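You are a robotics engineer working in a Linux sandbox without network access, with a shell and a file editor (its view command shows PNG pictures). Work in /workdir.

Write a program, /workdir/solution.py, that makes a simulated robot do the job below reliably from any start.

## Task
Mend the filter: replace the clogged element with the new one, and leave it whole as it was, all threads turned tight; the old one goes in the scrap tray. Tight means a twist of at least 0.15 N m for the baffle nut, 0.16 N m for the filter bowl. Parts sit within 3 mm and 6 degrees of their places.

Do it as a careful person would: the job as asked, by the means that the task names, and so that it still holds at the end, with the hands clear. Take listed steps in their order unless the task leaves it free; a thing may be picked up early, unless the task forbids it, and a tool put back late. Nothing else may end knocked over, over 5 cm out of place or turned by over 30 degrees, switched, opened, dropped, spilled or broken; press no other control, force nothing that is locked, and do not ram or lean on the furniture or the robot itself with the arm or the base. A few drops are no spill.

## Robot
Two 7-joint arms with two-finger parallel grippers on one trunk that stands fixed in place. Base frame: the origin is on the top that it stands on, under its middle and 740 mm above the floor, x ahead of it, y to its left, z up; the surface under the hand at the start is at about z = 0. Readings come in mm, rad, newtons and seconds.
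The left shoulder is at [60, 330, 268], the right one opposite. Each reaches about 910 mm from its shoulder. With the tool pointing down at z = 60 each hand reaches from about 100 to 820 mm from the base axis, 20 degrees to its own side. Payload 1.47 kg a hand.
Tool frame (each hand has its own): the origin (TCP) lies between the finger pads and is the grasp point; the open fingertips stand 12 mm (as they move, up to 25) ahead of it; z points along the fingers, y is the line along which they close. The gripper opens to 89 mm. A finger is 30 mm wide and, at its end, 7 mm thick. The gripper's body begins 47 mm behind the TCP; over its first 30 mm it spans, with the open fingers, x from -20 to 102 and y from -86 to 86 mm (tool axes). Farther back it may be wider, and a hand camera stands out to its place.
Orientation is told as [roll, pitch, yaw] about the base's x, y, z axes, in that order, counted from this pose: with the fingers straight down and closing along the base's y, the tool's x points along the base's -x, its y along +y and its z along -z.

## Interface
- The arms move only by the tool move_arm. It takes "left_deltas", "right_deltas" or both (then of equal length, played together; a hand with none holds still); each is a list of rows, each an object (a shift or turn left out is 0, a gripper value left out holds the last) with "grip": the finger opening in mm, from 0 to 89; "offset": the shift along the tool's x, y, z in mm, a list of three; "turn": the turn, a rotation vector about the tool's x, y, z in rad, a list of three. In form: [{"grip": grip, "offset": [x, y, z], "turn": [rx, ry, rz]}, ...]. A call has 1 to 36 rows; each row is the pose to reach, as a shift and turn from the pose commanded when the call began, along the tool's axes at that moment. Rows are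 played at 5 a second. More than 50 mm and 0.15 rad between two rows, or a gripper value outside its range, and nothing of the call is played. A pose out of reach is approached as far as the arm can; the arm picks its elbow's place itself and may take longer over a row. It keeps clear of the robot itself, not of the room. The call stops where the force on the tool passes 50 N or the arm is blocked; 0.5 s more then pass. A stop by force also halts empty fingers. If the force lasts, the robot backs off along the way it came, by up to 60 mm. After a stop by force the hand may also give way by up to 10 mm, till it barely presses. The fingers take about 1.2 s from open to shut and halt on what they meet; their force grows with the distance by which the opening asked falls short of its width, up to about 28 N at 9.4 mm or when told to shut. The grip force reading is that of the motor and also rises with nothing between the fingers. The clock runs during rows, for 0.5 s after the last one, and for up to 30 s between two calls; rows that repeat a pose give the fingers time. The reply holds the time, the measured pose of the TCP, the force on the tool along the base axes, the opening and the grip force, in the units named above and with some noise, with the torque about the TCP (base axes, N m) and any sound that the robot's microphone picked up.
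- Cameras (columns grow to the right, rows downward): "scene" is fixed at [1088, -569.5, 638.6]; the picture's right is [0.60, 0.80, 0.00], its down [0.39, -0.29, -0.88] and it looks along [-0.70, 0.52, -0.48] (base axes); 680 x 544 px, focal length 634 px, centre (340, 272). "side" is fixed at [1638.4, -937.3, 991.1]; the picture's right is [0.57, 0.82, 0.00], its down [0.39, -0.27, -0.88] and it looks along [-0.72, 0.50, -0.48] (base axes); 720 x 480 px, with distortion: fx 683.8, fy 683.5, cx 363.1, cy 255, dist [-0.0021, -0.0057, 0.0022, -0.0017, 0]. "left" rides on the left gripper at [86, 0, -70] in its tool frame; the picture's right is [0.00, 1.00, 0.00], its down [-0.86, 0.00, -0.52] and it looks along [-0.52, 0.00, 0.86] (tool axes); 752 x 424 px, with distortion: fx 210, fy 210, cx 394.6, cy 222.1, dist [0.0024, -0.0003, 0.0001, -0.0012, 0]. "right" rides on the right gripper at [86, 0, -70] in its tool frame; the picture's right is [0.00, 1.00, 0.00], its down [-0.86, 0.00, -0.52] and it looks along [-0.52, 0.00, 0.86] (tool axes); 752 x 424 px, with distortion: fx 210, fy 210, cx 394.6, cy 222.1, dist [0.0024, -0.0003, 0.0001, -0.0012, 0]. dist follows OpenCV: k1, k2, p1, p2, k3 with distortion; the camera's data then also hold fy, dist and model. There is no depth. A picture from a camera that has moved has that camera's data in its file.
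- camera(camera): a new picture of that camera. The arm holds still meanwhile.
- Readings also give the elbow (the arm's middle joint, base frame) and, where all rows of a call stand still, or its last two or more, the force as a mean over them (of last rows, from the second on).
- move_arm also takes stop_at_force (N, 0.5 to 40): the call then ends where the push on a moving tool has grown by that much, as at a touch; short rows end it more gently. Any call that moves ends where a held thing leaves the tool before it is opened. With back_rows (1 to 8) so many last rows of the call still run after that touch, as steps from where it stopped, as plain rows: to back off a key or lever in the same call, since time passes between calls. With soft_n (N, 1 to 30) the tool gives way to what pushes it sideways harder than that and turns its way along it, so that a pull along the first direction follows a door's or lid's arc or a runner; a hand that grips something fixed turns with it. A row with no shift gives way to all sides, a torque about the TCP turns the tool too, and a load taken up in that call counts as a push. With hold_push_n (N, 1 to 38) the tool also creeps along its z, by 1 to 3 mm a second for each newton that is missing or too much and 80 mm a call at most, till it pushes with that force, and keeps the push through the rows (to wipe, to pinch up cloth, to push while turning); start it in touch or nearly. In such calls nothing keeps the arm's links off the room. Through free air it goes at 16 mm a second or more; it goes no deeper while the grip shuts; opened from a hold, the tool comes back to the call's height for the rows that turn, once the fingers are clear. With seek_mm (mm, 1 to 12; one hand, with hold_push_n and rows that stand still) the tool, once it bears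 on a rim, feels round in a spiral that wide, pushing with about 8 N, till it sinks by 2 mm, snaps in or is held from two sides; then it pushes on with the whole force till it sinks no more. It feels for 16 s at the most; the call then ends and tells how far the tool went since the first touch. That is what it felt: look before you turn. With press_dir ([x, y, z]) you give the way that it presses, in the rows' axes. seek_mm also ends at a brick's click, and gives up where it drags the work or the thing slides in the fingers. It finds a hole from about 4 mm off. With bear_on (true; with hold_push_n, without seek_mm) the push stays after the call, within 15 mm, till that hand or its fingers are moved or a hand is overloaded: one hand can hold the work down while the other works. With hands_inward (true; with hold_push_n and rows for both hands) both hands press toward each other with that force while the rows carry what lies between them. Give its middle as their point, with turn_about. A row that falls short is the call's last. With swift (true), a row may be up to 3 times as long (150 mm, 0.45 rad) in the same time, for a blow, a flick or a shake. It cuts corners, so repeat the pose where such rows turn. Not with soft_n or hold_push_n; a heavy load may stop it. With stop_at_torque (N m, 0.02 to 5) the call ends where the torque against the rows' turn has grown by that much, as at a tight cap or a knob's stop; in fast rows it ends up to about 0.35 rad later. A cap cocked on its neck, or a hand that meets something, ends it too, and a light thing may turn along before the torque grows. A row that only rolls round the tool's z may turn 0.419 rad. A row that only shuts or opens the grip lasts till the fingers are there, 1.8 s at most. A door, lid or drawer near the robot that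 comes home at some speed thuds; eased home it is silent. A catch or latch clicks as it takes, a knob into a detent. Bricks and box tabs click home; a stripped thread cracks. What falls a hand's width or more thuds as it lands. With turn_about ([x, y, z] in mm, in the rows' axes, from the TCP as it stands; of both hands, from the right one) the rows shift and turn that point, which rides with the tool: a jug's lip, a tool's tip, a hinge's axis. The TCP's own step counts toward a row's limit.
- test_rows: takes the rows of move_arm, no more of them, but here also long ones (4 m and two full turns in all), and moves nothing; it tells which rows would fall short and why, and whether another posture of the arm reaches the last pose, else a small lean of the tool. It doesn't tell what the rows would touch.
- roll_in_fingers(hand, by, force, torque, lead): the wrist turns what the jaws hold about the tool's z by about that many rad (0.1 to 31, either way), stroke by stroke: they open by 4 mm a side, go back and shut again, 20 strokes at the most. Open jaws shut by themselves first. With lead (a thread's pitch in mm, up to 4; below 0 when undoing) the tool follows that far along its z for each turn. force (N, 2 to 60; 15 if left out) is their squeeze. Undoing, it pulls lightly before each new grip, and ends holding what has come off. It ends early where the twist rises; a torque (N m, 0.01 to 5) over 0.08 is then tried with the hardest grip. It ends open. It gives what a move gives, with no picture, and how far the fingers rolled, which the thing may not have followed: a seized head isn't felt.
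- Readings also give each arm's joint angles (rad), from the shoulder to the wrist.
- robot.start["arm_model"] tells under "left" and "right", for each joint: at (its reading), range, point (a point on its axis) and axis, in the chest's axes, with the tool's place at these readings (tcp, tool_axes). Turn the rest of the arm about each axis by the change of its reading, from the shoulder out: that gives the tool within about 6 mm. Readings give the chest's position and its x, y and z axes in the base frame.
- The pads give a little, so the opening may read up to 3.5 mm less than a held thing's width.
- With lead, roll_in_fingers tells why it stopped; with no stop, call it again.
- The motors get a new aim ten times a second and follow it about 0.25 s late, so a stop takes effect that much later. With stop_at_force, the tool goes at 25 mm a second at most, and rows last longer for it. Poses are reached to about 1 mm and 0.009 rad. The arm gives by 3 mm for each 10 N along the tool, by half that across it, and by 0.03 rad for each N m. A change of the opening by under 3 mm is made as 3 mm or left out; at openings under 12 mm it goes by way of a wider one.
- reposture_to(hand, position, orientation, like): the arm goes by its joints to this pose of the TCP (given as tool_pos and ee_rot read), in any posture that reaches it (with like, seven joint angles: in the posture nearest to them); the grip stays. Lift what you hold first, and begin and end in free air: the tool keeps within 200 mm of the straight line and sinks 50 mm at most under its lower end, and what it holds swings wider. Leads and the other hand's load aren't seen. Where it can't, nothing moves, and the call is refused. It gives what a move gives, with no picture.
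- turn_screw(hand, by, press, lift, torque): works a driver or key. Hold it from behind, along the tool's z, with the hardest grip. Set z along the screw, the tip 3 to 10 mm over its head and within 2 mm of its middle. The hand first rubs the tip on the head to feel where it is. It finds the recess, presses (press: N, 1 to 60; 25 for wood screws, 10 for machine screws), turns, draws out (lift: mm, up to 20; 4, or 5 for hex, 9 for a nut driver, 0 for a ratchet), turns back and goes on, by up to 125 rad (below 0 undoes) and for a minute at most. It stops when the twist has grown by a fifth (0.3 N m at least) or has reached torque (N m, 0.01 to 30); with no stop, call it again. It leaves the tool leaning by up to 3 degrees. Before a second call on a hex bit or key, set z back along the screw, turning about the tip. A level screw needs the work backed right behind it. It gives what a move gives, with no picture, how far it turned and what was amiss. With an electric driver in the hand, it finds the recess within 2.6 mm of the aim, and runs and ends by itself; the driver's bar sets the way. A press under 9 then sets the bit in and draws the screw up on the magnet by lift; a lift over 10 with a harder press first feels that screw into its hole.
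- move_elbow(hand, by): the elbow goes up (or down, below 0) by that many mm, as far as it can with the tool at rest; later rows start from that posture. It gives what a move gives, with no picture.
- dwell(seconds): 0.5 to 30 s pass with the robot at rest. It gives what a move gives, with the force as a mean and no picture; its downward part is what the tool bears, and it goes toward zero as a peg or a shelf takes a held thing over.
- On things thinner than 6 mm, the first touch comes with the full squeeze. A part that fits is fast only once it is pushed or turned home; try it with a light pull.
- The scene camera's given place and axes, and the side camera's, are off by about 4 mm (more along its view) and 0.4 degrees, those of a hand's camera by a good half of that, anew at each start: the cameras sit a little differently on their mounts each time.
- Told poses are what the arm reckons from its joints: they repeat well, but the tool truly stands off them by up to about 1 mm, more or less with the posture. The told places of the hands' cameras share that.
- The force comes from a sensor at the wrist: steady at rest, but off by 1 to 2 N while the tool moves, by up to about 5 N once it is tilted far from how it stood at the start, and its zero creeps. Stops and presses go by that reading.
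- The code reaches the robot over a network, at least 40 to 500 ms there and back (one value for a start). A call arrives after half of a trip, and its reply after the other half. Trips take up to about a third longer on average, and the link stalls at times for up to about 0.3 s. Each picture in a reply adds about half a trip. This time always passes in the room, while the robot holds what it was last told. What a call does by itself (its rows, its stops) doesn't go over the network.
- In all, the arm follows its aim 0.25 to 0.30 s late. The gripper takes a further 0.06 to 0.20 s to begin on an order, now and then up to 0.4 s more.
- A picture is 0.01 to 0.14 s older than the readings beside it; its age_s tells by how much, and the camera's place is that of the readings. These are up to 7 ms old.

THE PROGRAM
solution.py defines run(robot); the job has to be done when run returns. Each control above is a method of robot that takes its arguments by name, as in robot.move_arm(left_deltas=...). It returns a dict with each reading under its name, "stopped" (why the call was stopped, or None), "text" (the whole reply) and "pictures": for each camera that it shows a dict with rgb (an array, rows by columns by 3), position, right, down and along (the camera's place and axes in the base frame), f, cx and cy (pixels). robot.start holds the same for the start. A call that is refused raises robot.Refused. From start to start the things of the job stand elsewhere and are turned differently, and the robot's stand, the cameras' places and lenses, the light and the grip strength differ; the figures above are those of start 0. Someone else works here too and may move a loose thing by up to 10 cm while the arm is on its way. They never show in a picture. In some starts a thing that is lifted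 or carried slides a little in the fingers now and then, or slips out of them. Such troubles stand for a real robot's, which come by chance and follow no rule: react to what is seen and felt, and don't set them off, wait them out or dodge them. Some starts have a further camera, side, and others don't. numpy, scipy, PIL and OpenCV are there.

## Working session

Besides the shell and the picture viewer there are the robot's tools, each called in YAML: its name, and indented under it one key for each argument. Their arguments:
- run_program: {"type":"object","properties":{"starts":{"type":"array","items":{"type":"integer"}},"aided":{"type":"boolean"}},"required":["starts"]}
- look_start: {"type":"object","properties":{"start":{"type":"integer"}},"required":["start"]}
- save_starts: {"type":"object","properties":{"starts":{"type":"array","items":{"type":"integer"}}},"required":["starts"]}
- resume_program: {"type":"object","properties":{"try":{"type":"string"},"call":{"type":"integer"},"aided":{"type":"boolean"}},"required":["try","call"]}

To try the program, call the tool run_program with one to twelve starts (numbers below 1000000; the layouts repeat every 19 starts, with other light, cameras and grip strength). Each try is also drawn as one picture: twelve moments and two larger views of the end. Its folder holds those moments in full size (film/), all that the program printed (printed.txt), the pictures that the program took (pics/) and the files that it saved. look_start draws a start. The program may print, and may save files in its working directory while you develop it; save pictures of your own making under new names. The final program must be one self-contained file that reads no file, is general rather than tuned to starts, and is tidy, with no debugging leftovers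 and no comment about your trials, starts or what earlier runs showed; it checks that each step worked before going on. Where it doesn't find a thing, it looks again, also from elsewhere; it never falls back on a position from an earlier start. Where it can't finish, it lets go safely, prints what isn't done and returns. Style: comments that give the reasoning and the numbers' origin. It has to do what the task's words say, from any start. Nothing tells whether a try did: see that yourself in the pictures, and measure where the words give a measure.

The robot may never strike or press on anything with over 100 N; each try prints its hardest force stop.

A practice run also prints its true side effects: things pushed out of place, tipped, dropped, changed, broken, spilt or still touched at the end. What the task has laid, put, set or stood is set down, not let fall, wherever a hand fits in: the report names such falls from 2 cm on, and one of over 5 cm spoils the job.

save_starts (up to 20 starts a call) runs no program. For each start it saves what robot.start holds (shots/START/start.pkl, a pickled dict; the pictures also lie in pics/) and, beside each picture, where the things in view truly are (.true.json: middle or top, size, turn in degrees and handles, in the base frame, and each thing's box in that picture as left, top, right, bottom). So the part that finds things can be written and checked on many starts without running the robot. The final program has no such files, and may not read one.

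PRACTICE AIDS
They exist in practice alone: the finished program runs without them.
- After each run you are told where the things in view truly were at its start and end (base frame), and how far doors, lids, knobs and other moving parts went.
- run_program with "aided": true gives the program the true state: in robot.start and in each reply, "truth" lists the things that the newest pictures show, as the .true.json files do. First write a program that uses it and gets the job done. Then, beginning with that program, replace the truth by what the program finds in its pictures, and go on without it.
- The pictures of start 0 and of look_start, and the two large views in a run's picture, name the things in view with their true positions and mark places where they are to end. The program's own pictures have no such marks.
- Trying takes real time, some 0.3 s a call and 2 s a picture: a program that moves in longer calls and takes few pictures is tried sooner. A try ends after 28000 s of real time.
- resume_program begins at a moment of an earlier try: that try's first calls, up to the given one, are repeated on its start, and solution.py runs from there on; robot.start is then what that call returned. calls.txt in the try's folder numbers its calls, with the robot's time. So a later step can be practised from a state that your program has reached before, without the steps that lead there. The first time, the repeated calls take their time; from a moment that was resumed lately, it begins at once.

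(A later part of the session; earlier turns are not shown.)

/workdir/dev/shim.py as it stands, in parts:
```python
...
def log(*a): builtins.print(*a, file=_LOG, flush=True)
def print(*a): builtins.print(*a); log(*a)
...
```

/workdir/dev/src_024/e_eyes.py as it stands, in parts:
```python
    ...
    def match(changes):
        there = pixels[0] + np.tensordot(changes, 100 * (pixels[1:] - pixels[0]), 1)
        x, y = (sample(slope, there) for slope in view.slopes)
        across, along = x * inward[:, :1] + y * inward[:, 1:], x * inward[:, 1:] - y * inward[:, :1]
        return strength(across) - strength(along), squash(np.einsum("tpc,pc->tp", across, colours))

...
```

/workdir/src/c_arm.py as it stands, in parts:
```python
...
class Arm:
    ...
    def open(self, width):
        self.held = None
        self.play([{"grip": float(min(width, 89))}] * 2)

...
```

```bash
cd /workdir
echo == 78; grep -n -B22 "doesn't come off" runs/027_start78/log.txt | grep -v "^[0-9]*--- roll" | cut -c1-200; for s in 76 81; do echo == $s; grep -nE -B6 -A2 "passed 50|50 N|force on the tool (pass|exce|was)" runs/027_start$s/log.txt | cut -c1-220; done; echo; grep -n -B3 "nut slipped" runs/027_start76/log.txt | cut -c1-150;  grep -n -B6 "guard slipped" runs/027_start8[02]/log.txt | cut -c1-190
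```

```text
== 78
63--- height_of left filter bowl [600.47, 57.5, 125.0, 2.67, 0.0] 11 -> -0.2 cpu 0.0
64-  75.7 l move [600.6, 58.1, 169.5] roll=3.15 t=0.00 w=72.0 F=[0.7, 0.1, 0.2] J=[1.0, -0.7, 0.4] 
65-  79.0 l move [600.0, 57.3, 124.2] roll=3.15 t=0.00 w=72.0 F=[0.2, 0.0, -0.5] J=[1.0, -0.7, 0.4] 
66-  80.8 l move [600.2, 56.8, 124.5] roll=3.14 t=0.00 w=46.0 F=[0.0, 0.1, 0.2] J=[1.0, -0.7, 0.4] 
67-  144.4 l roll [600.3, 56.8, 129.9] roll=6.46 t=0.00 w=68.0 F=[0.4, 0.2, 0.0] J=[1.0, -0.7, 0.5] ['fingers rolled: -12.758', 'strokes: 6']
69-  229.4 l roll [600.0, 57.2, 133.5] roll=4.54 t=0.01 w=68.8 F=[0.2, 0.0, 0.1] J=[0.6, -0.2, 0.1] ['fingers rolled: -10.664', 'strokes: 8']
71-  269.0 l roll [601.8, 58.6, 135.5] roll=4.41 t=0.02 w=68.8 F=[0.0, 0.1, 0.0] J=[0.6, -0.1, 0.1] ['fingers rolled: -1.78', 'strokes: 5', 'stopped: it turns too hard, or the strokes slip, at about 0
73-  316.1 l roll [615.4, 103.3, 137.4] roll=4.05 t=0.02 w=0.0 F=[-0.1, 0.0, -0.3] J=[0.5, -0.1, 0.0] ['fingers rolled: -3.7', 'strokes: 3', 'stopped: the grip shut on nothing']
75-  318.2 l roll [615.4, 103.3, 137.5] roll=4.05 t=0.02 w=0.0 F=[-0.3, 0.1, -0.2] J=[0.5, -0.1, 0.0] ['fingers rolled: 0.0', 'strokes: 0', 'stopped: the jaws are shut, and hold nothing']
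77-  320.3 l roll [615.4, 103.3, 137.5] roll=4.05 t=0.02 w=0.0 F=[-0.1, 0.1, 0.0] J=[0.5, -0.1, 0.0] ['fingers rolled: 0.0', 'strokes: 0', 'stopped: the jaws are shut, and hold nothing']
79-  322.4 l roll [615.4, 103.3, 137.4] roll=4.05 t=0.02 w=0.0 F=[0.0, 0.1, -0.2] J=[0.5, -0.1, 0.0] ['fingers rolled: 0.0', 'strokes: 0', 'stopped: the jaws are shut, and hold nothing']
81-  324.6 l roll [615.4, 103.3, 137.5] roll=4.05 t=0.02 w=0.0 F=[-0.4, 0.0, -0.2] J=[0.5, -0.1, 0.0] ['fingers rolled: 0.0', 'strokes: 0', 'stopped: the jaws are shut, and hold nothing']
83-  326.7 l roll [615.4, 103.3, 137.5] roll=4.05 t=0.02 w=0.0 F=[-0.2, 0.1, 0.0] J=[0.5, -0.1, 0.0] ['fingers rolled: 0.0', 'strokes: 0', 'stopped: the jaws are shut, and hold nothing']
85:Setback: the filter bowl doesn't come off its thread.
== 76
581-  1157.3 r move [501.7, -55.8, 135.7] roll=3.14 t=0.00 w=48.8 F=[-5.2, -2.9, 17.6] J=[0.5, 0.1, -0.0] 
582-  1158.3 r move [501.6, -55.6, 135.5] roll=3.14 t=0.01 w=49.1 F=[-5.8, -3.8, 20.7] J=[0.5, 0.1, -0.0] 
583-  1159.4 r move [501.6, -55.6, 135.4] roll=3.14 t=0.01 w=49.1 F=[-6.5, -4.5, 22.5] J=[0.5, 0.1, -0.0] 
584-  1160.4 r move [501.8, -55.7, 135.3] roll=3.14 t=0.00 w=49.7 F=[-8.7, -5.0, 24.7] J=[0.5, 0.1, -0.0] 
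585-  1161.5 r move [501.7, -55.4, 135.2] roll=3.14 t=0.01 w=50.4 F=[-9.2, -6.1, 27.9] J=[0.5, 0.1, -0.0] 
586-  1162.5 r move [501.7, -55.3, 135.1] roll=3.14 t=0.01 w=50.4 F=[-10.1, -6.7, 29.8] J=[0.5, 0.1, -0.0] 
587:  1163.6 r move [501.7, -55.4, 136.2] roll=3.14 t=0.00 w=47.2 F=[-1.1, -1.1, 2.6] J=[0.5, 0.1, -0.0] ['stops so far: 1, the hardest at 50 N', 'stopped in row 2 (right hand): the force on the tool passed its limit at 
588:  1164.7 r move [501.9, -55.3, 136.1] roll=3.14 t=0.00 w=47.2 F=[-1.5, -1.5, 5.3] J=[0.5, 0.1, -0.0] ['stops so far: 1, the hardest at 50 N']
589:  1165.7 r move [501.9, -55.2, 136.0] roll=3.14 t=0.00 w=47.2 F=[-2.5, -2.0, 7.1] J=[0.5, 0.1, -0.0] ['stops so far: 1, the hardest at 50 N']
590:  1166.8 r move [501.9, -55.1, 135.9] roll=3.14 t=0.00 w=47.6 F=[-4.3, -3.1, 10.7] J=[0.5, 0.1, -0.0] ['stops so far: 1, the hardest at 50 N']
591:  1167.8 r move [501.9, -55.1, 135.8] roll=3.14 t=0.00 w=48.0 F=[-5.4, -3.7, 12.6] J=[0.5, 0.1, -0.0] ['stops so far: 1, the hardest at 50 N']
592:  1168.8 r move [499.3, -57.0, 139.6] roll=3.14 t=0.00 w=46.8 F=[0.5, -0.4, -1.0] J=[0.5, 0.1, -0.0] ['stops so far: 1, the hardest at 50 N', 'stopped in row 2 (right hand): the held thing left the tool; the commande
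593:  1169.9 r move [500.2, -56.7, 146.7] roll=3.14 t=0.00 w=46.8 F=[0.1, -0.2, -0.9] J=[0.5, 0.1, -0.0] ['stops so far: 1, the hardest at 50 N']
594-Setback: the bowl guard didn't snap home.
595->> back_off
596:  1171.1 r move [500.1, -56.7, 146.6] roll=3.14 t=0.00 w=60.8 F=[0.0, -0.1, -0.9] J=[0.5, 0.1, -0.0] ['stops so far: 1, the hardest at 50 N']
597:  1173.8 r move [500.0, -56.3, 250.1] roll=3.14 t=0.00 w=60.8 F=[0.1, -0.1, -1.0] J=[0.4, 0.1, -0.0] ['stops so far: 1, the hardest at 50 N']
598->> mount bowl guard
599->> locate bowl guard
600->> set_aside bowl guard
601->> locate bowl guard
602->> take_off right bowl guard 0.0
603--- plan _ 86.0 80.3 -> [500.14, -56.62, 116.0, 3.7, 0.0] cpu 0.0
604:  1175.1 r move [500.4, -56.8, 201.3] roll=3.14 t=0.00 w=79.6 F=[0.4, -0.2, -0.9] J=[0.4, 0.1, -0.0] ['stops so far: 1, the hardest at 50 N']
605:  1176.2 r move [500.3, -56.8, 201.7] roll=3.14 t=0.00 w=79.6 F=[0.4, -0.1, -1.1] J=[0.4, 0.1, -0.0] ['stops so far: 1, the hardest at 50 N']
606:  1181.4 r move [499.7, -57.2, 116.6] roll=3.13 t=-0.01 w=79.6 F=[0.0, -0.2, -1.0] J=[0.4, 0.1, -0.1] ['stops so far: 1, the hardest at 50 N']
607:  1183.6 r move [499.8, -57.2, 116.8] roll=3.14 t=-0.01 w=53.6 F=[0.0, -0.3, -0.7] J=[0.4, 0.1, -0.1] ['stops so far: 1, the hardest at 50 N']
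608:  1185.8 r move [499.9, -56.6, 136.0] roll=3.14 t=-0.00 w=53.6 F=[0.5, 0.0, -1.2] J=[0.4, 0.1, -0.0] ['stops so far: 1, the hardest at 50 N']
609:  1188.5 r move [499.9, -56.7, 238.1] roll=3.14 t=-0.01 w=53.6 F=[0.1, -0.3, -1.1] J=[0.4, 0.1, -0.0] ['stops so far: 1, the hardest at 50 N']
610->> put_down right _
611--- plan _ 120 66.3 -> [500.14, -256.62, 66.0, 3.31, 0.0] cpu 0.0
612:  1192.1 r move [499.8, -256.9, 185.2] roll=3.14 t=0.00 w=53.6 F=[0.2, -0.2, -1.3] J=[0.2, -0.1, 0.0] ['stops so far: 1, the hardest at 50 N']
613-   shot 56
614--- review right None -> False cpu 0.0
615:  1194.1 r move [499.5, -256.3, 95.8] roll=3.14 t=0.00 w=53.6 F=[0.3, -0.3, -1.3] J=[0.2, -0.1, 0.0] ['stops so far: 1, the hardest at 50 N']
616:  1196.5 r move [500.8, -256.4, 66.7] roll=3.14 t=-0.00 w=53.6 F=[0.3, -0.4, -0.2] J=[0.2, -0.1, 0.0] ['stops so far: 1, the hardest at 50 N', "stopped in row 9 (right hand): the force on the tool changed by as much 
617--- touch [500.14, -256.62, 66.0, 3.31, 0.0] 66.0 -> 0.7 cpu 0.0
618:  1198.0 r move [500.7, -256.4, 66.7] roll=3.14 t=-0.00 w=65.7 F=[0.3, -0.4, -0.7] J=[0.2, -0.1, 0.0] ['stops so far: 1, the hardest at 50 N']
619:  1200.2 r move [500.1, -256.9, 186.0] roll=3.14 t=-0.00 w=65.7 F=[0.1, 0.1, -0.7] J=[0.2, -0.0, -0.0] ['stops so far: 1, the hardest at 50 N']
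620-   shot 57
621-   fit bowl guard [501.71, -255.7, 0.0, 0.0, 0.0] d [1.04, 0.74, 0.0] s=0.60
622--- review right bowl guard -> False cpu 0.1
623->> pick right bowl guard _
624--- plan _ 120 78.3 -> [501.71, -255.7, 66.0, 3.31, 0.0] cpu 0.0
625:  1201.7 r move [501.9, -255.7, 185.7] roll=3.14 t=0.00 w=77.6 F=[0.0, -0.1, -0.9] J=[0.2, -0.0, 0.0] ['stops so far: 1, the hardest at 50 N']
626-   shot 58
627-   fit bowl guard [501.77, -255.15, 0.0, 0.0, 0.0] d [0.06, 0.55, 0.0] s=0.60
628--- review right bowl guard -> False cpu 0.1
629:  1203.6 r move [501.6, -255.7, 121.2] roll=3.14 t=0.00 w=77.6 F=[0.0, -0.1, -0.9] J=[0.2, -0.0, 0.0] ['stops so far: 1, the hardest at 50 N']
630-   shot 59
631-   fit bowl guard [501.75, -255.79, 0.0, 0.0, 0.0] d [-0.02, -0.64, 0.0] s=0.58
632:  1205.1 r move [501.9, -255.2, 106.0] roll=3.14 t=-0.00 w=77.6 F=[0.2, -0.4, -0.8] J=[0.2, -0.0, 0.0] ['stops so far: 1, the hardest at 50 N']
633:  1208.1 r move [502.0, -256.2, 66.3] roll=3.14 t=0.00 w=77.6 F=[0.1, -0.2, -0.8] J=[0.2, -0.0, 0.0] ['stops so far: 1, the hardest at 50 N']
634:  1210.0 r move [502.0, -256.2, 66.4] roll=3.14 t=0.00 w=53.6 F=[0.2, -0.3, -0.6] J=[0.2, -0.0, 0.0] ['stops so far: 1, the hardest at 50 N']
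635-   shot 60
636-   fit bowl guard [502.42, -255.39] d [0.26, 0.58, 0.0] s=0.40
637--- in_hand right [0.0, 0.0, 66.0] (2.5,2.5) -> [0.35, -0.53, 66.0] cpu 0.1
638:  1213.1 r move [502.0, -255.6, 186.2] roll=3.14 t=-0.00 w=53.6 F=[0.1, -0.4, -1.2] J=[0.2, -0.0, -0.0] ['stops so far: 1, the hardest at 50 N']
639--- plan _ 127.0 54.3 -> [500.14, -56.62, 116.0, 3.7, 0.0] cpu 0.0
640:  1216.5 r move [499.5, -56.3, 243.1] roll=3.14 t=0.00 w=53.6 F=[0.0, -0.3, -0.8] J=[0.4, 0.2, -0.0] ['stops so far: 1, the hardest at 50 N']
641:  1217.8 r move [500.0, -57.1, 222.3] roll=3.15 t=0.00 w=53.6 F=[0.5, -0.3, -1.0] J=[0.4, 0.2, -0.0] ['stops so far: 1, the hardest at 50 N']
642:  1224.2 r move [500.8, -55.7, 116.3] roll=3.14 t=0.00 w=53.6 F=[-0.1, -0.3, -0.3] J=[0.4, 0.2, -0.1] ['stops so far: 1, the hardest at 50 N', "stopped in row 29 (right hand): the force on the tool changed by as much
643--- touch [500.14, -56.62, 116.0, 3.7, 0.0] 117.0 -> -0.7 cpu 0.0
644-   shot 61
645-   fit bowl guard [500.67, -55.71, 48.91] d [-0.08, -1.02, 1.61] s=0.28
646--- in_hand right [0.35, -0.53, 69.0] _ -> [-0.25, 0.28, 67.39] cpu 0.1
647-   SLIDE bowl guard [-0.6, 0.81, 1.38] high -0.7
648:  1225.9 r move [500.7, -55.8, 116.2] roll=3.14 t=0.00 w=65.7 F=[0.0, -0.3, -0.8] J=[0.4, 0.2, -0.1] ['stops so far: 1, the hardest at 50 N']
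649:  1227.3 r move [499.7, -57.0, 146.5] roll=3.14 t=-0.01 w=65.7 F=[0.0, -0.3, -1.2] J=[0.4, 0.2, -0.0] ['stops so far: 1, the hardest at 50 N']
650:  1228.8 r move [499.8, -56.9, 146.5] roll=3.14 t=-0.01 w=46.8 F=[0.1, -0.4, -1.1] J=[0.4, 0.2, -0.0] ['stops so far: 1, the hardest at 50 N']
651:  1229.8 r move [499.7, -56.7, 139.7] roll=3.14 t=0.01 w=46.8 F=[0.1, -0.3, -0.7] J=[0.4, 0.2, -0.1] ['stops so far: 1, the hardest at 50 N']
652:  1230.9 r move [499.7, -56.8, 138.4] roll=3.14 t=0.01 w=46.8 F=[0.0, -0.4, -0.6] J=[0.4, 0.2, -0.1] ['stops so far: 1, the hardest at 50 N']
653:  1231.9 r move [499.8, -56.6, 136.6] roll=3.14 t=0.01 w=46.8 F=[0.1, -0.4, -0.1] J=[0.4, 0.2, -0.1] ['stops so far: 1, the hardest at 50 N']
654:  1233.0 r move [499.9, -56.6, 136.5] roll=3.14 t=0.01 w=46.8 F=[-0.2, -0.7, 1.7] J=[0.4, 0.2, -0.1] ['stops so far: 1, the hardest at 50 N']
655:  1234.0 r move [499.9, -56.5, 136.3] roll=3.15 t=0.01 w=47.2 F=[-1.9, -1.7, 5.5] J=[0.4, 0.2, -0.1] ['stops so far: 1, the hardest at 50 N']
656:  1235.1 r move [500.1, -56.3, 136.3] roll=3.14 t=0.01 w=47.2 F=[-2.6, -2.1, 7.3] J=[0.4, 0.2, -0.1] ['stops so far: 1, the hardest at 50 N']
657:  1236.1 r move [500.0, -56.2, 136.2] roll=3.14 t=0.01 w=47.6 F=[-3.8, -2.8, 9.2] J=[0.4, 0.2, -0.1] ['stops so far: 1, the hardest at 50 N']
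658:  1237.2 r move [499.9, -56.0, 135.9] roll=3.14 t=0.01 w=48.0 F=[-5.7, -3.9, 12.8] J=[0.4, 0.2, -0.1] ['stops so far: 1, the hardest at 50 N']
659:  1238.2 r move [499.8, -55.9, 135.8] roll=3.14 t=0.01 w=48.0 F=[-6.7, -4.5, 14.6] J=[0.4, 0.2, -0.1] ['stops so far: 1, the hardest at 50 N']
660:  1239.2 r move [499.8, -55.9, 135.8] roll=3.14 t=0.01 w=48.4 F=[-7.6, -5.2, 16.5] J=[0.4, 0.2, -0.1] ['stops so far: 1, the hardest at 50 N']
661:  1240.3 r move [499.8, -55.8, 135.6] roll=3.14 t=0.01 w=48.8 F=[-9.3, -6.3, 20.0] J=[0.4, 0.2, -0.1] ['stops so far: 1, the hardest at 50 N']
662:  1241.3 r move [499.8, -56.0, 135.5] roll=3.14 t=0.01 w=49.1 F=[-8.7, -5.4, 21.2] J=[0.4, 0.2, -0.1] ['stops so far: 1, the hardest at 50 N']
663:  1242.6 r move [500.1, -56.1, 135.4] roll=3.14 t=0.01 w=49.7 F=[-10.3, -6.3, 24.4] J=[0.4, 0.2, -0.1] ['stops so far: 1, the hardest at 50 N']
664:  1243.6 r move [500.5, -56.1, 135.3] roll=3.15 t=0.00 w=50.1 F=[-12.9, -8.2, 27.0] J=[0.4, 0.2, -0.1] ['stops so far: 1, the hardest at 50 N']
665:  1244.7 r move [500.5, -56.2, 135.2] roll=3.15 t=0.01 w=50.1 F=[-12.5, -7.6, 28.2] J=[0.4, 0.2, -0.1] ['stops so far: 1, the hardest at 50 N']
666:  1245.7 r move [500.9, -55.9, 135.0] roll=3.15 t=0.00 w=50.8 F=[-14.7, -9.2, 31.9] J=[0.4, 0.2, -0.1] ['stops so far: 1, the hardest at 50 N']
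667:  1246.8 r move [500.8, -55.8, 134.9] roll=3.14 t=0.01 w=51.2 F=[-13.7, -9.1, 33.0] J=[0.4, 0.2, -0.1] ['stops so far: 1, the hardest at 50 N']
668:  1247.8 r move [501.0, -55.9, 134.8] roll=3.15 t=0.00 w=51.6 F=[-16.1, -10.3, 37.0] J=[0.4, 0.2, -0.1] ['stops so far: 1, the hardest at 50 N']
669:  1248.8 r move [500.8, -55.8, 135.6] roll=3.14 t=0.01 w=48.4 F=[-4.1, -2.2, 15.6] J=[0.4, 0.2, -0.1] ['stops so far: 1, the hardest at 50 N']
670:  1249.9 r move [497.8, -58.4, 136.9] roll=3.14 t=-0.01 w=46.8 F=[0.2, -0.4, -0.8] J=[0.4, 0.2, -0.0] ['stops so far: 1, the hardest at 50 N', 'stopped in row 2 (right hand): the held thing left the tool; the command
671-Setback: the bowl guard didn't snap home.
672->> back_off
673:  1251.3 r move [497.9, -58.3, 137.1] roll=3.14 t=-0.01 w=60.8 F=[0.1, -0.5, -0.8] J=[0.4, 0.2, -0.0] ['stops so far: 1, the hardest at 50 N']
674:  1254.0 r move [497.8, -58.6, 249.8] roll=3.14 t=-0.00 w=60.8 F=[-0.1, -0.4, -0.9] J=[0.4, 0.2, -0.0] ['stops so far: 1, the hardest at 50 N']
675->> unwind
676:  1256.6 r move [498.2, -57.6, 419.6] roll=3.14 t=-0.00 w=60.8 F=[-0.1, 0.0, -0.9] J=[0.4, 0.2, -0.0] ['stops so far: 1, the hardest at 50 N']
677:  1257.7 r repo [497.8, -57.9, 450.2] roll=3.14 t=-0.00 w=60.8 F=[-0.2, -0.3, -0.9] J=[0.5, 0.0, -0.0] ['stops so far: 1, the hardest at 50 N']
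678->> mount bowl guard
679->> locate bowl guard
680->> set_aside bowl guard
681->> locate bowl guard
682->> take_off right bowl guard 0.0
683--- plan _ 86.0 80.3 -> [500.14, -56.62, 116.0, 3.7, 0.0] cpu 0.0
684:  1260.6 r move [500.7, -56.1, 202.0] roll=3.14 t=-0.00 w=79.6 F=[-0.1, -0.3, -0.9] J=[0.5, 0.0, -0.0] ['stops so far: 1, the hardest at 50 N']
685:  1261.7 r move [500.7, -56.1, 202.0] roll=3.14 t=-0.00 w=79.6 F=[0.1, -0.4, -0.9] J=[0.5, 0.0, -0.0] ['stops so far: 1, the hardest at 50 N']
686:  1266.9 r move [500.9, -56.5, 115.7] roll=3.14 t=0.00 w=79.6 F=[-0.1, 0.0, -0.7] J=[0.5, 0.0, -0.0] ['stops so far: 1, the hardest at 50 N']
687:  1268.9 r move [501.0, -56.6, 116.0] roll=3.14 t=0.01 w=53.6 F=[0.0, -0.3, -0.5] J=[0.5, 0.0, -0.0] ['stops so far: 1, the hardest at 50 N']
688:  1271.1 r move [500.9, -56.5, 136.2] roll=3.14 t=0.01 w=53.6 F=[-0.1, -0.2, -0.8] J=[0.5, 0.0, -0.0] ['stops so far: 1, the hardest at 50 N']
689:  1273.6 r move [499.6, -55.9, 237.5] roll=3.14 t=0.00 w=53.6 F=[0.1, -0.3, -1.1] J=[0.5, 0.1, -0.0] ['stops so far: 1, the hardest at 50 N']
690->> put_down right _
691--- plan _ 120 66.3 -> [500.14, -256.62, 66.0, 3.31, 0.0] cpu 0.0
692:  1277.1 r move [500.8, -256.6, 186.4] roll=3.14 t=0.00 w=53.6 F=[-0.2, -0.3, -0.9] J=[0.3, -0.1, -0.0] ['stops so far: 1, the hardest at 50 N']
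693-   shot 62
694--- review right None -> False cpu 0.0
695:  1279.1 r move [499.7, -256.3, 95.3] roll=3.14 t=-0.01 w=53.6 F=[-0.2, -0.4, -0.8] J=[0.3, -0.1, 0.0] ['stops so far: 1, the hardest at 50 N']
696:  1281.5 r move [500.7, -256.7, 68.5] roll=3.14 t=-0.01 w=53.6 F=[0.2, -0.5, 0.0] J=[0.3, -0.1, 0.0] ['stops so far: 1, the hardest at 50 N', "stopped in row 9 (right hand): the force on the tool changed by as much a
697:  1282.6 r move [500.5, -256.7, 68.4] roll=3.14 t=0.01 w=53.6 F=[-0.4, -0.3, 0.0] J=[0.3, -0.1, 0.0] ['stops so far: 1, the hardest at 50 N', "stopped in row 2 (right hand): the force on the tool changed by as much a
698--- touch [500.14, -256.62, 66.0, 3.31, 0.0] 66.0 -> 2.4 cpu 0.0
699:  1283.8 r move [499.5, -256.4, 68.5] roll=3.14 t=0.01 w=65.7 F=[-0.1, -0.4, -0.7] J=[0.3, -0.1, 0.0] ['stops so far: 1, the hardest at 50 N']
< truncated lines 136-260 >
..., 0.2, -0.1] ['stops so far: 1, the hardest at 50 N']
825:  1411.5 r move [501.0, -56.0, 135.0] roll=3.14 t=0.00 w=50.8 F=[-12.8, -8.8, 30.9] J=[0.4, 0.2, -0.1] ['stops so far: 1, the hardest at 50 N']
826:  1412.6 r move [501.0, -56.0, 134.9] roll=3.14 t=0.00 w=51.2 F=[-13.7, -9.4, 32.8] J=[0.4, 0.2, -0.1] ['stops so far: 1, the hardest at 50 N']
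827:  1413.6 r move [500.9, -55.9, 134.9] roll=3.14 t=0.00 w=51.6 F=[-15.6, -10.5, 36.3] J=[0.4, 0.2, -0.1] ['stops so far: 1, the hardest at 50 N']
828:  1414.7 r move [501.0, -56.3, 135.8] roll=3.14 t=0.01 w=48.4 F=[-4.2, -2.8, 16.2] J=[0.4, 0.2, -0.1] ['stops so far: 1, the hardest at 50 N']
829:  1415.7 r move [498.2, -58.2, 136.4] roll=3.15 t=-0.01 w=46.8 F=[-0.2, -0.2, 0.3] J=[0.4, 0.2, -0.1] ['stops so far: 1, the hardest at 50 N', 'stopped in row 2 (right hand): the held thing left the tool; the command
830-Setback: the bowl guard didn't snap home.
831->> back_off
832:  1417.2 r move [498.2, -58.2, 136.4] roll=3.15 t=-0.01 w=60.8 F=[-0.6, -0.6, -0.8] J=[0.4, 0.2, -0.1] ['stops so far: 1, the hardest at 50 N']
833:  1419.8 r move [498.3, -58.3, 250.4] roll=3.15 t=-0.01 w=60.8 F=[-0.3, -0.6, -0.9] J=[0.4, 0.2, -0.0] ['stops so far: 1, the hardest at 50 N']
834->> unwind
835:  1422.4 r move [497.9, -57.7, 420.0] roll=3.15 t=-0.00 w=60.8 F=[-0.1, -0.3, -0.9] J=[0.4, 0.2, -0.0] ['stops so far: 1, the hardest at 50 N']
836:  1423.5 r repo [497.5, -57.6, 450.8] roll=3.14 t=-0.00 w=60.8 F=[-0.1, -0.8, -0.9] J=[0.5, 0.0, -0.0] ['stops so far: 1, the hardest at 50 N']
837->> mount bowl guard
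838->> locate bowl guard
839->> set_aside bowl guard
840->> locate bowl guard
841->> take_off right bowl guard 0.0
842--- plan _ 86.0 80.3 -> [500.14, -56.62, 116.0, 3.7, 0.0] cpu 0.0
843:  1426.4 r move [500.1, -56.0, 200.7] roll=3.14 t=0.00 w=80.0 F=[-0.4, -0.3, -0.7] J=[0.5, 0.0, 0.0] ['stops so far: 1, the hardest at 50 N']
844:  1427.5 r move [500.1, -56.0, 201.0] roll=3.14 t=0.00 w=80.0 F=[-0.3, -0.4, -0.8] J=[0.5, 0.0, 0.0] ['stops so far: 1, the hardest at 50 N']
845:  1432.7 r move [500.1, -56.8, 116.3] roll=3.14 t=-0.00 w=80.0 F=[-0.3, -0.9, -0.8] J=[0.5, 0.0, -0.0] ['stops so far: 1, the hardest at 50 N']
846:  1434.6 r move [500.3, -56.8, 116.6] roll=3.14 t=-0.00 w=53.6 F=[-0.2, -0.9, -0.3] J=[0.5, 0.0, -0.0] ['stops so far: 1, the hardest at 50 N']
847:  1436.8 r move [500.3, -56.6, 136.3] roll=3.14 t=-0.00 w=53.6 F=[-0.4, -0.6, -0.9] J=[0.5, 0.0, -0.0] ['stops so far: 1, the hardest at 50 N']
848:  1439.3 r move [499.5, -56.7, 238.1] roll=3.14 t=-0.00 w=53.6 F=[-0.5, -0.7, -1.0] J=[0.5, 0.1, -0.0] ['stops so far: 1, the hardest at 50 N']
849->> put_down right _
850--- plan _ 120 66.3 -> [500.14, -256.62, 66.0, 3.31, 0.0] cpu 0.0
851:  1442.8 r move [500.6, -256.7, 185.0] roll=3.15 t=-0.00 w=53.6 F=[-0.1, -0.5, -1.2] J=[0.3, -0.1, 0.0] ['stops so far: 1, the hardest at 50 N']
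852-   shot 74
853--- review right None -> False cpu 0.0
854:  1444.8 r move [500.2, -256.8, 95.6] roll=3.14 t=0.00 w=53.6 F=[-0.1, -0.8, -1.2] J=[0.3, -0.1, 0.0] ['stops so far: 1, the hardest at 50 N']
855:  1447.2 r move [500.6, -256.4, 68.4] roll=3.15 t=-0.00 w=53.6 F=[-0.3, -0.6, 0.0] J=[0.3, -0.1, 0.0] ['stops so far: 1, the hardest at 50 N', "stopped in row 9 (right hand): the force on the tool changed by as much 
856:  1448.3 r move [500.8, -256.4, 68.3] roll=3.14 t=0.00 w=53.6 F=[-0.5, -0.9, -0.5] J=[0.3, -0.1, 0.0] ['stops so far: 1, the hardest at 50 N', "stopped in row 2 (right hand): the force on the tool changed by as much 
857--- touch [500.14, -256.62, 66.0, 3.31, 0.0] 66.0 -> 2.3 cpu 0.0
858:  1449.7 r move [499.6, -256.7, 68.3] roll=3.14 t=0.00 w=65.7 F=[-0.3, -0.5, -0.9] J=[0.3, -0.1, 0.0] ['stops so far: 1, the hardest at 50 N']
859:  1452.0 r move [500.6, -256.8, 185.8] roll=3.14 t=0.00 w=65.7 F=[0.0, -0.7, -0.7] J=[0.3, -0.1, -0.0] ['stops so far: 1, the hardest at 50 N']
860-   shot 75
861-   fit bowl guard [498.81, -255.84, 0.0, 0.0, 0.0] d [-0.79, 0.86, 0.0] s=0.59
862--- review right bowl guard -> False cpu 0.2
863->> pick right bowl guard _
864--- plan _ 120 78.3 -> [498.81, -255.84, 66.0, 3.31, 0.0] cpu 0.0
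865:  1453.4 r move [498.1, -255.8, 185.7] roll=3.14 t=0.00 w=77.6 F=[-0.4, -0.7, -0.6] J=[0.3, -0.1, -0.0] ['stops so far: 1, the hardest at 50 N']
866-   shot 76
867-   fit bowl guard [498.76, -255.58, 0.0, 0.0, 0.0] d [-0.04, 0.26, 0.0] s=0.59
868--- review right bowl guard -> False cpu 0.2
869:  1455.4 r move [498.3, -255.5, 121.8] roll=3.15 t=-0.01 w=77.6 F=[-0.4, -0.3, -0.9] J=[0.3, -0.1, 0.0] ['stops so far: 1, the hardest at 50 N']
870-   shot 77
871-   fit bowl guard [499.17, -256.17, 0.0, 0.0, 0.0] d [0.41, -0.59, 0.0] s=0.59
872:  1457.0 r move [499.4, -255.9, 106.0] roll=3.14 t=0.00 w=77.6 F=[-0.4, -0.4, -0.6] J=[0.3, -0.1, 0.0] ['stops so far: 1, the hardest at 50 N']
873:  1460.0 r move [499.5, -256.4, 66.3] roll=3.14 t=0.00 w=77.6 F=[-0.1, -0.7, -0.7] J=[0.3, -0.1, 0.0] ['stops so far: 1, the hardest at 50 N']
874:  1462.0 r move [499.5, -256.3, 66.5] roll=3.14 t=0.00 w=53.6 F=[-0.2, -0.7, -0.6] J=[0.3, -0.1, 0.0] ['stops so far: 1, the hardest at 50 N']
875-   shot 78
876-   fit bowl guard [499.86, -255.95] d [0.23, 0.32, 0.0] s=0.39
877--- in_hand right [0.0, 0.0, 66.0] (2.5,2.5) -> [0.28, -0.28, 66.0] cpu 0.1
878:  1465.2 r move [500.0, -256.7, 186.6] roll=3.14 t=0.00 w=53.6 F=[-0.5, -0.9, -1.3] J=[0.3, -0.1, -0.0] ['stops so far: 1, the hardest at 50 N']
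879--- plan _ 127.0 54.3 -> [500.14, -56.62, 116.0, 3.7, 0.0] cpu 0.0
880:  1468.5 r move [498.9, -56.9, 243.6] roll=3.14 t=0.00 w=53.6 F=[-0.1, -0.6, -1.3] J=[0.5, 0.1, -0.0] ['stops so far: 1, the hardest at 50 N']
881:  1469.8 r move [499.9, -56.5, 221.8] roll=3.14 t=0.00 w=53.6 F=[-0.3, -0.5, -0.9] J=[0.5, 0.1, -0.0] ['stops so far: 1, the hardest at 50 N']
882:  1476.1 r move [500.9, -56.5, 116.4] roll=3.13 t=0.00 w=53.6 F=[0.2, -0.5, -0.3] J=[0.5, 0.1, -0.0] ['stops so far: 1, the hardest at 50 N', "stopped in row 29 (right hand): the force on the tool changed by as much 
883--- touch [500.14, -56.62, 116.0, 3.7, 0.0] 117.0 -> -0.6 cpu 0.0
884-   shot 79
885-   fit bowl guard [500.54, -56.79, 49.6] d [-0.31, -0.92, 2.2] s=0.28
886--- in_hand right [0.28, -0.28, 69.0] _ -> [-0.46, 0.33, 66.79] cpu 0.1
887-   SLIDE bowl guard [-0.74, 0.61, 0.79] high -0.6
888:  1477.9 r move [499.9, -56.5, 116.0] roll=3.14 t=-0.00 w=65.7 F=[-0.1, -0.7, -1.0] J=[0.5, 0.1, -0.0] ['stops so far: 1, the hardest at 50 N']
889:  1479.3 r move [500.4, -57.0, 146.9] roll=3.14 t=0.00 w=65.7 F=[0.0, -0.8, -0.9] J=[0.4, 0.1, -0.0] ['stops so far: 1, the hardest at 50 N']
890:  1480.7 r move [500.4, -56.8, 146.8] roll=3.14 t=0.00 w=46.8 F=[-0.1, -0.9, -0.9] J=[0.4, 0.1, -0.0] ['stops so far: 1, the hardest at 50 N']
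891:  1481.8 r move [499.7, -57.0, 139.8] roll=3.14 t=0.00 w=46.8 F=[-0.4, -0.6, -0.6] J=[0.5, 0.1, -0.0] ['stops so far: 1, the hardest at 50 N']
892:  1482.8 r move [499.8, -56.8, 138.6] roll=3.14 t=0.00 w=46.8 F=[-0.2, -0.4, -0.7] J=[0.5, 0.1, -0.0] ['stops so far: 1, the hardest at 50 N']
893:  1483.9 r move [499.7, -57.0, 136.7] roll=3.14 t=0.00 w=46.8 F=[-0.3, -0.2, -1.0] J=[0.5, 0.1, -0.0] ['stops so far: 1, the hardest at 50 N']
894:  1484.9 r move [500.1, -56.9, 136.6] roll=3.14 t=0.00 w=46.8 F=[-1.0, -0.9, 1.5] J=[0.4, 0.1, -0.0] ['stops so far: 1, the hardest at 50 N']
895:  1486.0 r move [500.4, -56.6, 136.5] roll=3.14 t=0.00 w=46.8 F=[-2.0, -1.5, 4.9] J=[0.4, 0.1, -0.0] ['stops so far: 1, the hardest at 50 N']
896:  1487.0 r move [500.7, -56.3, 136.4] roll=3.14 t=0.00 w=47.2 F=[-2.9, -2.2, 6.9] J=[0.4, 0.1, -0.0] ['stops so far: 1, the hardest at 50 N']
897:  1488.1 r move [500.7, -56.4, 136.3] roll=3.14 t=0.00 w=47.2 F=[-2.9, -1.6, 8.3] J=[0.4, 0.1, -0.0] ['stops so far: 1, the hardest at 50 N']
898:  1489.1 r move [500.8, -56.3, 136.2] roll=3.14 t=0.00 w=47.6 F=[-4.6, -2.7, 11.5] J=[0.4, 0.1, -0.0] ['stops so far: 1, the hardest at 50 N']
899:  1490.2 r move [500.9, -56.2, 136.1] roll=3.14 t=0.00 w=48.0 F=[-5.4, -3.0, 13.3] J=[0.4, 0.1, -0.0] ['stops so far: 1, the hardest at 50 N']
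900:  1491.2 r move [501.2, -55.9, 135.8] roll=3.14 t=0.01 w=48.4 F=[-5.5, -4.0, 16.0] J=[0.5, 0.1, -0.0] ['stops so far: 1, the hardest at 50 N']
901:  1492.3 r move [501.6, -55.8, 135.7] roll=3.14 t=0.00 w=48.8 F=[-7.4, -4.8, 18.4] J=[0.5, 0.1, -0.0] ['stops so far: 1, the hardest at 50 N']
902:  1493.3 r move [501.5, -55.8, 135.7] roll=3.14 t=0.01 w=48.8 F=[-6.3, -4.2, 19.3] J=[0.5, 0.1, -0.0] ['stops so far: 1, the hardest at 50 N']
903:  1494.3 r move [501.5, -55.8, 135.5] roll=3.14 t=0.01 w=49.1 F=[-7.9, -5.3, 22.7] J=[0.5, 0.1, -0.0] ['stops so far: 1, the hardest at 50 N']
904:  1495.4 r move [501.5, -55.7, 135.4] roll=3.14 t=0.01 w=49.7 F=[-8.7, -5.9, 24.6] J=[0.5, 0.1, -0.0] ['stops so far: 1, the hardest at 50 N']
905:  1496.4 r move [501.5, -55.7, 135.3] roll=3.14 t=0.01 w=50.1 F=[-9.7, -6.4, 26.4] J=[0.5, 0.1, -0.0] ['stops so far: 1, the hardest at 50 N']
906:  1497.5 r move [501.5, -55.6, 135.2] roll=3.14 t=0.01 w=50.4 F=[-11.5, -7.6, 29.9] J=[0.5, 0.1, -0.0] ['stops so far: 1, the hardest at 50 N']
907:  1498.5 r move [501.5, -55.6, 135.1] roll=3.14 t=0.01 w=50.8 F=[-12.4, -8.0, 31.8] J=[0.5, 0.1, -0.0] ['stops so far: 1, the hardest at 50 N']
908:  1499.6 r move [501.5, -55.6, 134.9] roll=3.14 t=0.01 w=51.6 F=[-14.2, -9.2, 35.4] J=[0.5, 0.1, -0.0] ['stops so far: 1, the hardest at 50 N']
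909:  1500.6 r move [501.5, -55.7, 136.1] roll=3.14 t=0.00 w=48.0 F=[-2.3, -1.5, 14.3] J=[0.4, 0.1, -0.0] ['stops so far: 1, the hardest at 50 N']
910:  1501.7 r move [497.4, -58.7, 136.6] roll=3.14 t=-0.01 w=46.8 F=[0.0, -0.3, 0.3] J=[0.4, 0.1, -0.0] ['stops so far: 1, the hardest at 50 N', 'stopped in row 2 (right hand): the held thing left the tool; the commande
911-Setback: the bowl guard didn't snap home.
912-Not done: snap on the bowl guard.
913->> back_off False
914:  1503.1 r move [497.4, -58.6, 136.5] roll=3.14 t=-0.01 w=60.8 F=[0.0, -0.3, -0.7] J=[0.4, 0.1, -0.0] ['stops so far: 1, the hardest at 50 N']
915:  1505.8 r move [497.4, -58.2, 250.2] roll=3.14 t=-0.01 w=60.8 F=[-0.3, -0.3, -0.9] J=[0.4, 0.1, -0.0] ['stops so far: 1, the hardest at 50 N']
916:  1509.7 r move [399.6, -247.8, 540.3] roll=3.14 t=0.00 w=88.8 F=[-0.2, -0.6, -0.8] J=[0.3, -0.0, -0.0] ['stops so far: 1, the hardest at 50 N']
917--- go_to [400.22, -247.84, 540.0] 540.0 3.14 -> True cpu 0.0
918-CPU 24.254150021
== 81
443-  986.9 l move [601.2, 56.5, 138.0] roll=3.14 t=0.00 w=48.1 F=[-5.5, 2.1, 13.5] J=[0.3, 0.2, -0.2] 
444-  988.0 l move [601.3, 56.7, 138.0] roll=3.14 t=0.00 w=48.1 F=[-6.4, 2.6, 15.1] J=[0.3, 0.2, -0.2] 
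445-  989.0 l move [601.3, 56.6, 137.8] roll=3.14 t=0.01 w=48.4 F=[-8.0, 3.5, 18.0] J=[0.3, 0.2, -0.2] 
446-  990.5 l move [601.5, 57.0, 137.0] roll=3.14 t=0.01 w=47.6 F=[-8.6, 4.5, 19.1] J=[0.3, 0.2, -0.1] ['heard: snap']
447-  992.3 l move [600.8, 57.0, 137.5] roll=3.14 t=0.00 w=46.8 F=[0.7, -0.6, 0.6] J=[0.3, 0.2, -0.1] ['stopped in row 2 (left hand): the held thing left the tool; the commanded pose is now the measured one']
448-  993.3 l move [600.8, 57.1, 137.5] roll=3.14 t=0.00 w=46.8 F=[8.2, -4.7, -13.7] J=[0.3, 0.2, -0.1] 
449:  994.7 l move [596.1, 59.2, 151.2] roll=3.14 t=-0.03 w=46.8 F=[-0.1, 0.0, 0.2] J=[0.3, 0.2, -0.1] ['stops so far: 1, the hardest at 50 N', 'stopped in row 4 (left hand): the force on the tool passed its limit at 50 
450-The filter is mended.
451:  999.4 l move [375.4, 177.5, 539.7] roll=3.15 t=0.00 w=88.9 F=[0.1, -0.6, -0.3] J=[0.2, 0.2, 0.0] ['stops so far: 1, the hardest at 50 N']
452--- go_to [375.74, 178.98, 540.0] 540.0 3.14 -> True cpu 0.0
453-CPU 23.723898722

252-  539.5 r move [170.8, 93.6, 149.6] roll=3.13 t=-0.01 w=24.8 F=[-0.3, 0.1, -1.0] J=[0.5, 0.8, 0.0] 
253--- plan _ 34.0 24.8 -> [500.14, -56.62, 125.0, 3.7, 0.0] cpu 0.0
254-  543.1 r move [466.2, -23.5, 168.4] roll=3.14 t=0.00 w=0.0 F=[0.2, 0.2, -0.8] J=[0.2, 0.5, -0.1] ['heard: thud', 'stopped in row 16 (right hand):
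255:Setback: the baffle nut slipped out of the fingers.
runs/027_start80/log.txt-332-   fit bowl guard [454.84, -341.15] d [0.15, 0.08, 0.0] s=0.42
runs/027_start80/log.txt-333--- in_hand right [0.0, 0.0, 66.0] (2.5,2.5) -> [0.14, -0.08, 66.0] cpu 0.1
runs/027_start80/log.txt-334-  888.2 r move [453.7, -341.3, 186.2] roll=3.14 t=0.00 w=54.5 F=[0.0, 0.0, -0.2] J=[0.0, -0.0, -0.0] 
runs/027_start80/log.txt-335--- plan _ 127.0 54.3 -> [312.98, -181.59, 116.0, 3.67, 0.0] cpu 0.0
runs/027_start80/log.txt-336-  892.8 r move [372.6, -224.3, 244.4] roll=3.14 t=0.00 w=0.0 F=[0.1, 0.0, 0.1] J=[0.2, 0.1, 0.1] ['heard: thud']
runs/027_start80/log.txt-337-DROPPED bowl guard from [ 401. -254.  214.] to ([444.0, -284.0, 27.0], 90)
runs/027_start80/log.txt:338:Setback: the bowl guard slipped out of the fingers.
--
runs/027_start80/log.txt-367--- plan _ 120 66.3 -> [482.61, -302.27, 60.0, 3.21, 1.05] cpu 0.0
runs/027_start80/log.txt-368-  922.9 r move [479.3, -298.3, 179.6] roll=3.25 t=0.93 w=54.0 F=[-0.5, 1.6, 1.2] J=[1.5, -1.2, 0.8] 
runs/027_start80/log.txt-369-  924.7 r move [482.7, -302.8, 180.1] roll=3.15 t=1.05 w=54.0 F=[-0.4, 1.8, 0.8] J=[1.7, -1.5, 0.6] 
runs/027_start80/log.txt-370-   shot 36
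runs/027_start80/log.txt-371--- review right None -> False cpu 0.0
runs/027_start80/log.txt-372-  926.6 r move [482.5, -301.9, 91.3] roll=3.14 t=1.05 w=17.5 F=[-0.3, 1.7, 1.3] J=[2.2, -2.1, 0.2] ['stopped in row 5 (right hand): the held thing left the tool;
runs/027_start80/log.txt:373:Setback: the bowl guard slipped out of the fingers.
--
runs/027_start82/log.txt-35-  62.2 r move [192.7, -149.5, 135.7] roll=3.15 t=0.00 w=52.1 F=[-0.4, -0.5, -0.5] J=[0.5, 0.5, 0.4] ['heard: pop']
runs/027_start82/log.txt-36-  65.1 r move [192.2, -148.2, 238.2] roll=3.14 t=-0.00 w=52.1 F=[-0.2, -0.2, -0.7] J=[0.4, 0.4, 0.3] 
runs/027_start82/log.txt-37->> put_down right _
runs/027_start82/log.txt-38--- plan _ 120 66.3 -> [352.62, -149.23, 66.0, 3.69, 0.0] cpu 0.0
runs/027_start82/log.txt-39-  70.0 r move [298.6, -139.0, 204.7] roll=3.14 t=0.00 w=0.0 F=[0.0, -0.4, 0.1] J=[0.2, 0.4, 0.3] 
runs/027_start82/log.txt-40-DROPPED bowl guard from [ 269. -137.  243.] to ([446.0, -310.0, 27.0], 90)
runs/027_start82/log.txt:41:Setback: the bowl guard slipped out of the fingers.
--
runs/027_start82/log.txt-724-   shot 70
runs/027_start82/log.txt-725-   fit bowl guard [351.89, -147.96] d [-0.35, 0.54, 0.0] s=0.42
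runs/027_start82/log.txt-726--- in_hand right [0.0, 0.0, 66.0] (2.5,2.5) -> [-0.02, -0.65, 66.0] cpu 0.1
runs/027_start82/log.txt-727-  1437.6 r move [352.2, -148.4, 185.8] roll=3.14 t=-0.00 w=54.3 F=[-0.3, 0.2, -0.4] J=[0.7, -0.1, -0.1] 
runs/027_start82/log.txt-728--- plan _ 127.0 54.3 -> [192.62, -149.23, 116.0, 4.08, 0.0] cpu 0.0
runs/027_start82/log.txt-729-  1439.8 r move [304.7, -139.2, 204.4] roll=3.14 t=0.00 w=4.9 F=[-0.5, 0.2, 0.0] J=[0.7, -0.0, -0.0] ['heard: thud', 'stopped in row 4 (right hand): the held thi
runs/027_start82/log.txt:730:Setback: the bowl guard slipped out of the fingers.
```

```bash
cd /workdir; python3 - <<'E'
import glob,re
for f in sorted(glob.glob('runs/02[467]_*/log.txt')):
    part=None; mode=None; out=[]
    for l in open(f):
        m=re.match(r'>> (set_aside|scrap|mount) (\w+ \w+)',l)
        if m: part=m.group(2)
        if l.startswith('>> put_down'): mode='put'
        if l.startswith('-- touch') and mode=='put':
            v=l.split('-> ')[1].split()[0]; mode=None
            if v=='None' or abs(float(v))>1.5: out.append(f'put {part} {v}')
        if 'SLIDE' in l and float(l.split()[-1])>1.8: out.append(f'mount {part} {l.split()[-1]}')
        if l.startswith('Setback') and ('moved' in l or 'missed' in l): out.append('MOVED')
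        if l.startswith('DROPPED'): out.append('(forced')
        if l.startswith('Setback') and 'slipped' in l: out.append('OUT '+part)
    print(f[5:16], out)
E
```

```text
024_start76 []
024_start77 ['put filter bowl 6.2']
024_start78 ['put filter bowl 2.9', 'put baffle nut 2.7', 'MOVED']
024_start79 ['MOVED', 'mount filter bowl 6.3']
024_start80 ['OUT baffle nut', 'OUT new element', 'MOVED', 'mount filter bowl 3.5']
024_start81 []
024_start82 ['put filter bowl 1.7']
024_start83 []
024_start84 ['put filter bowl 1.9']
024_start85 []
024_start86 ['put bowl guard -3.7', 'put filter bowl 2.5', 'MOVED']
024_start87 []
026_start10 []
026_start10 ['OUT baffle nut']
026_start10 ['put filter bowl 3.7']
026_start11 ['put bowl guard 1.9', 'put filter bowl 3.3', 'OUT baffle nut']
026_start11 []
026_start88 []
026_start89 ['MOVED']
026_start90 ['put filter bowl 2.8', 'put baffle nut 2.6']
026_start91 ['put filter bowl 17.8', 'put baffle nut 3.7', 'mount bowl guard 3.3']
026_start92 ['put filter bowl 5.5']
026_start93 []
026_start94 []
027_start76 ['(forced', 'OUT filter bowl', 'put clogged element -1.99', 'MOVED', 'OUT baffle nut', '(forced', 'OUT bowl guard', 'put bowl guard 2.3', 'put bowl guard 2.4', 'put bowl guard 2.3']
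027_start77 ['(forced', 'OUT new element', '(forced', 'OUT bowl guard', 'put bowl guard -1.69']
027_start78 ['put baffle nut 2.5', '(forced', 'OUT new element']
027_start79 ['(forced', 'OUT bowl guard', 'put filter bowl 5.7', '(forced', 'OUT new element', 'mount bowl guard 6.1', 'mount bowl guard 2.1']
027_start80 ['(forced', 'OUT clogged element', 'mount filter bowl 11.8', '(forced', 'OUT bowl guard', 'OUT bowl guard']
027_start81 ['put filter bowl 1.9', 'MOVED', '(forced', 'OUT new element', '(forced', 'OUT filter bowl']
027_start82 ['(forced', 'OUT bowl guard', '(forced', 'OUT baffle nut', 'MOVED', 'put clogged element -2.2', 'mount bowl guard 3.1', 'OUT bowl guard']
027_start83 ['(forced', 'OUT clogged element']
027_start88 ['(forced', 'OUT baffle nut', 'MOVED', '(forced', 'OUT bowl guard']
027_start89 ['(forced', 'OUT baffle nut', '(forced', 'OUT new element']
027_start93 ['(forced', 'OUT bowl guard']
027_start94 ['(forced', 'OUT bowl guard', 'put bowl guard -3.9', '(forced', 'OUT new element']
```

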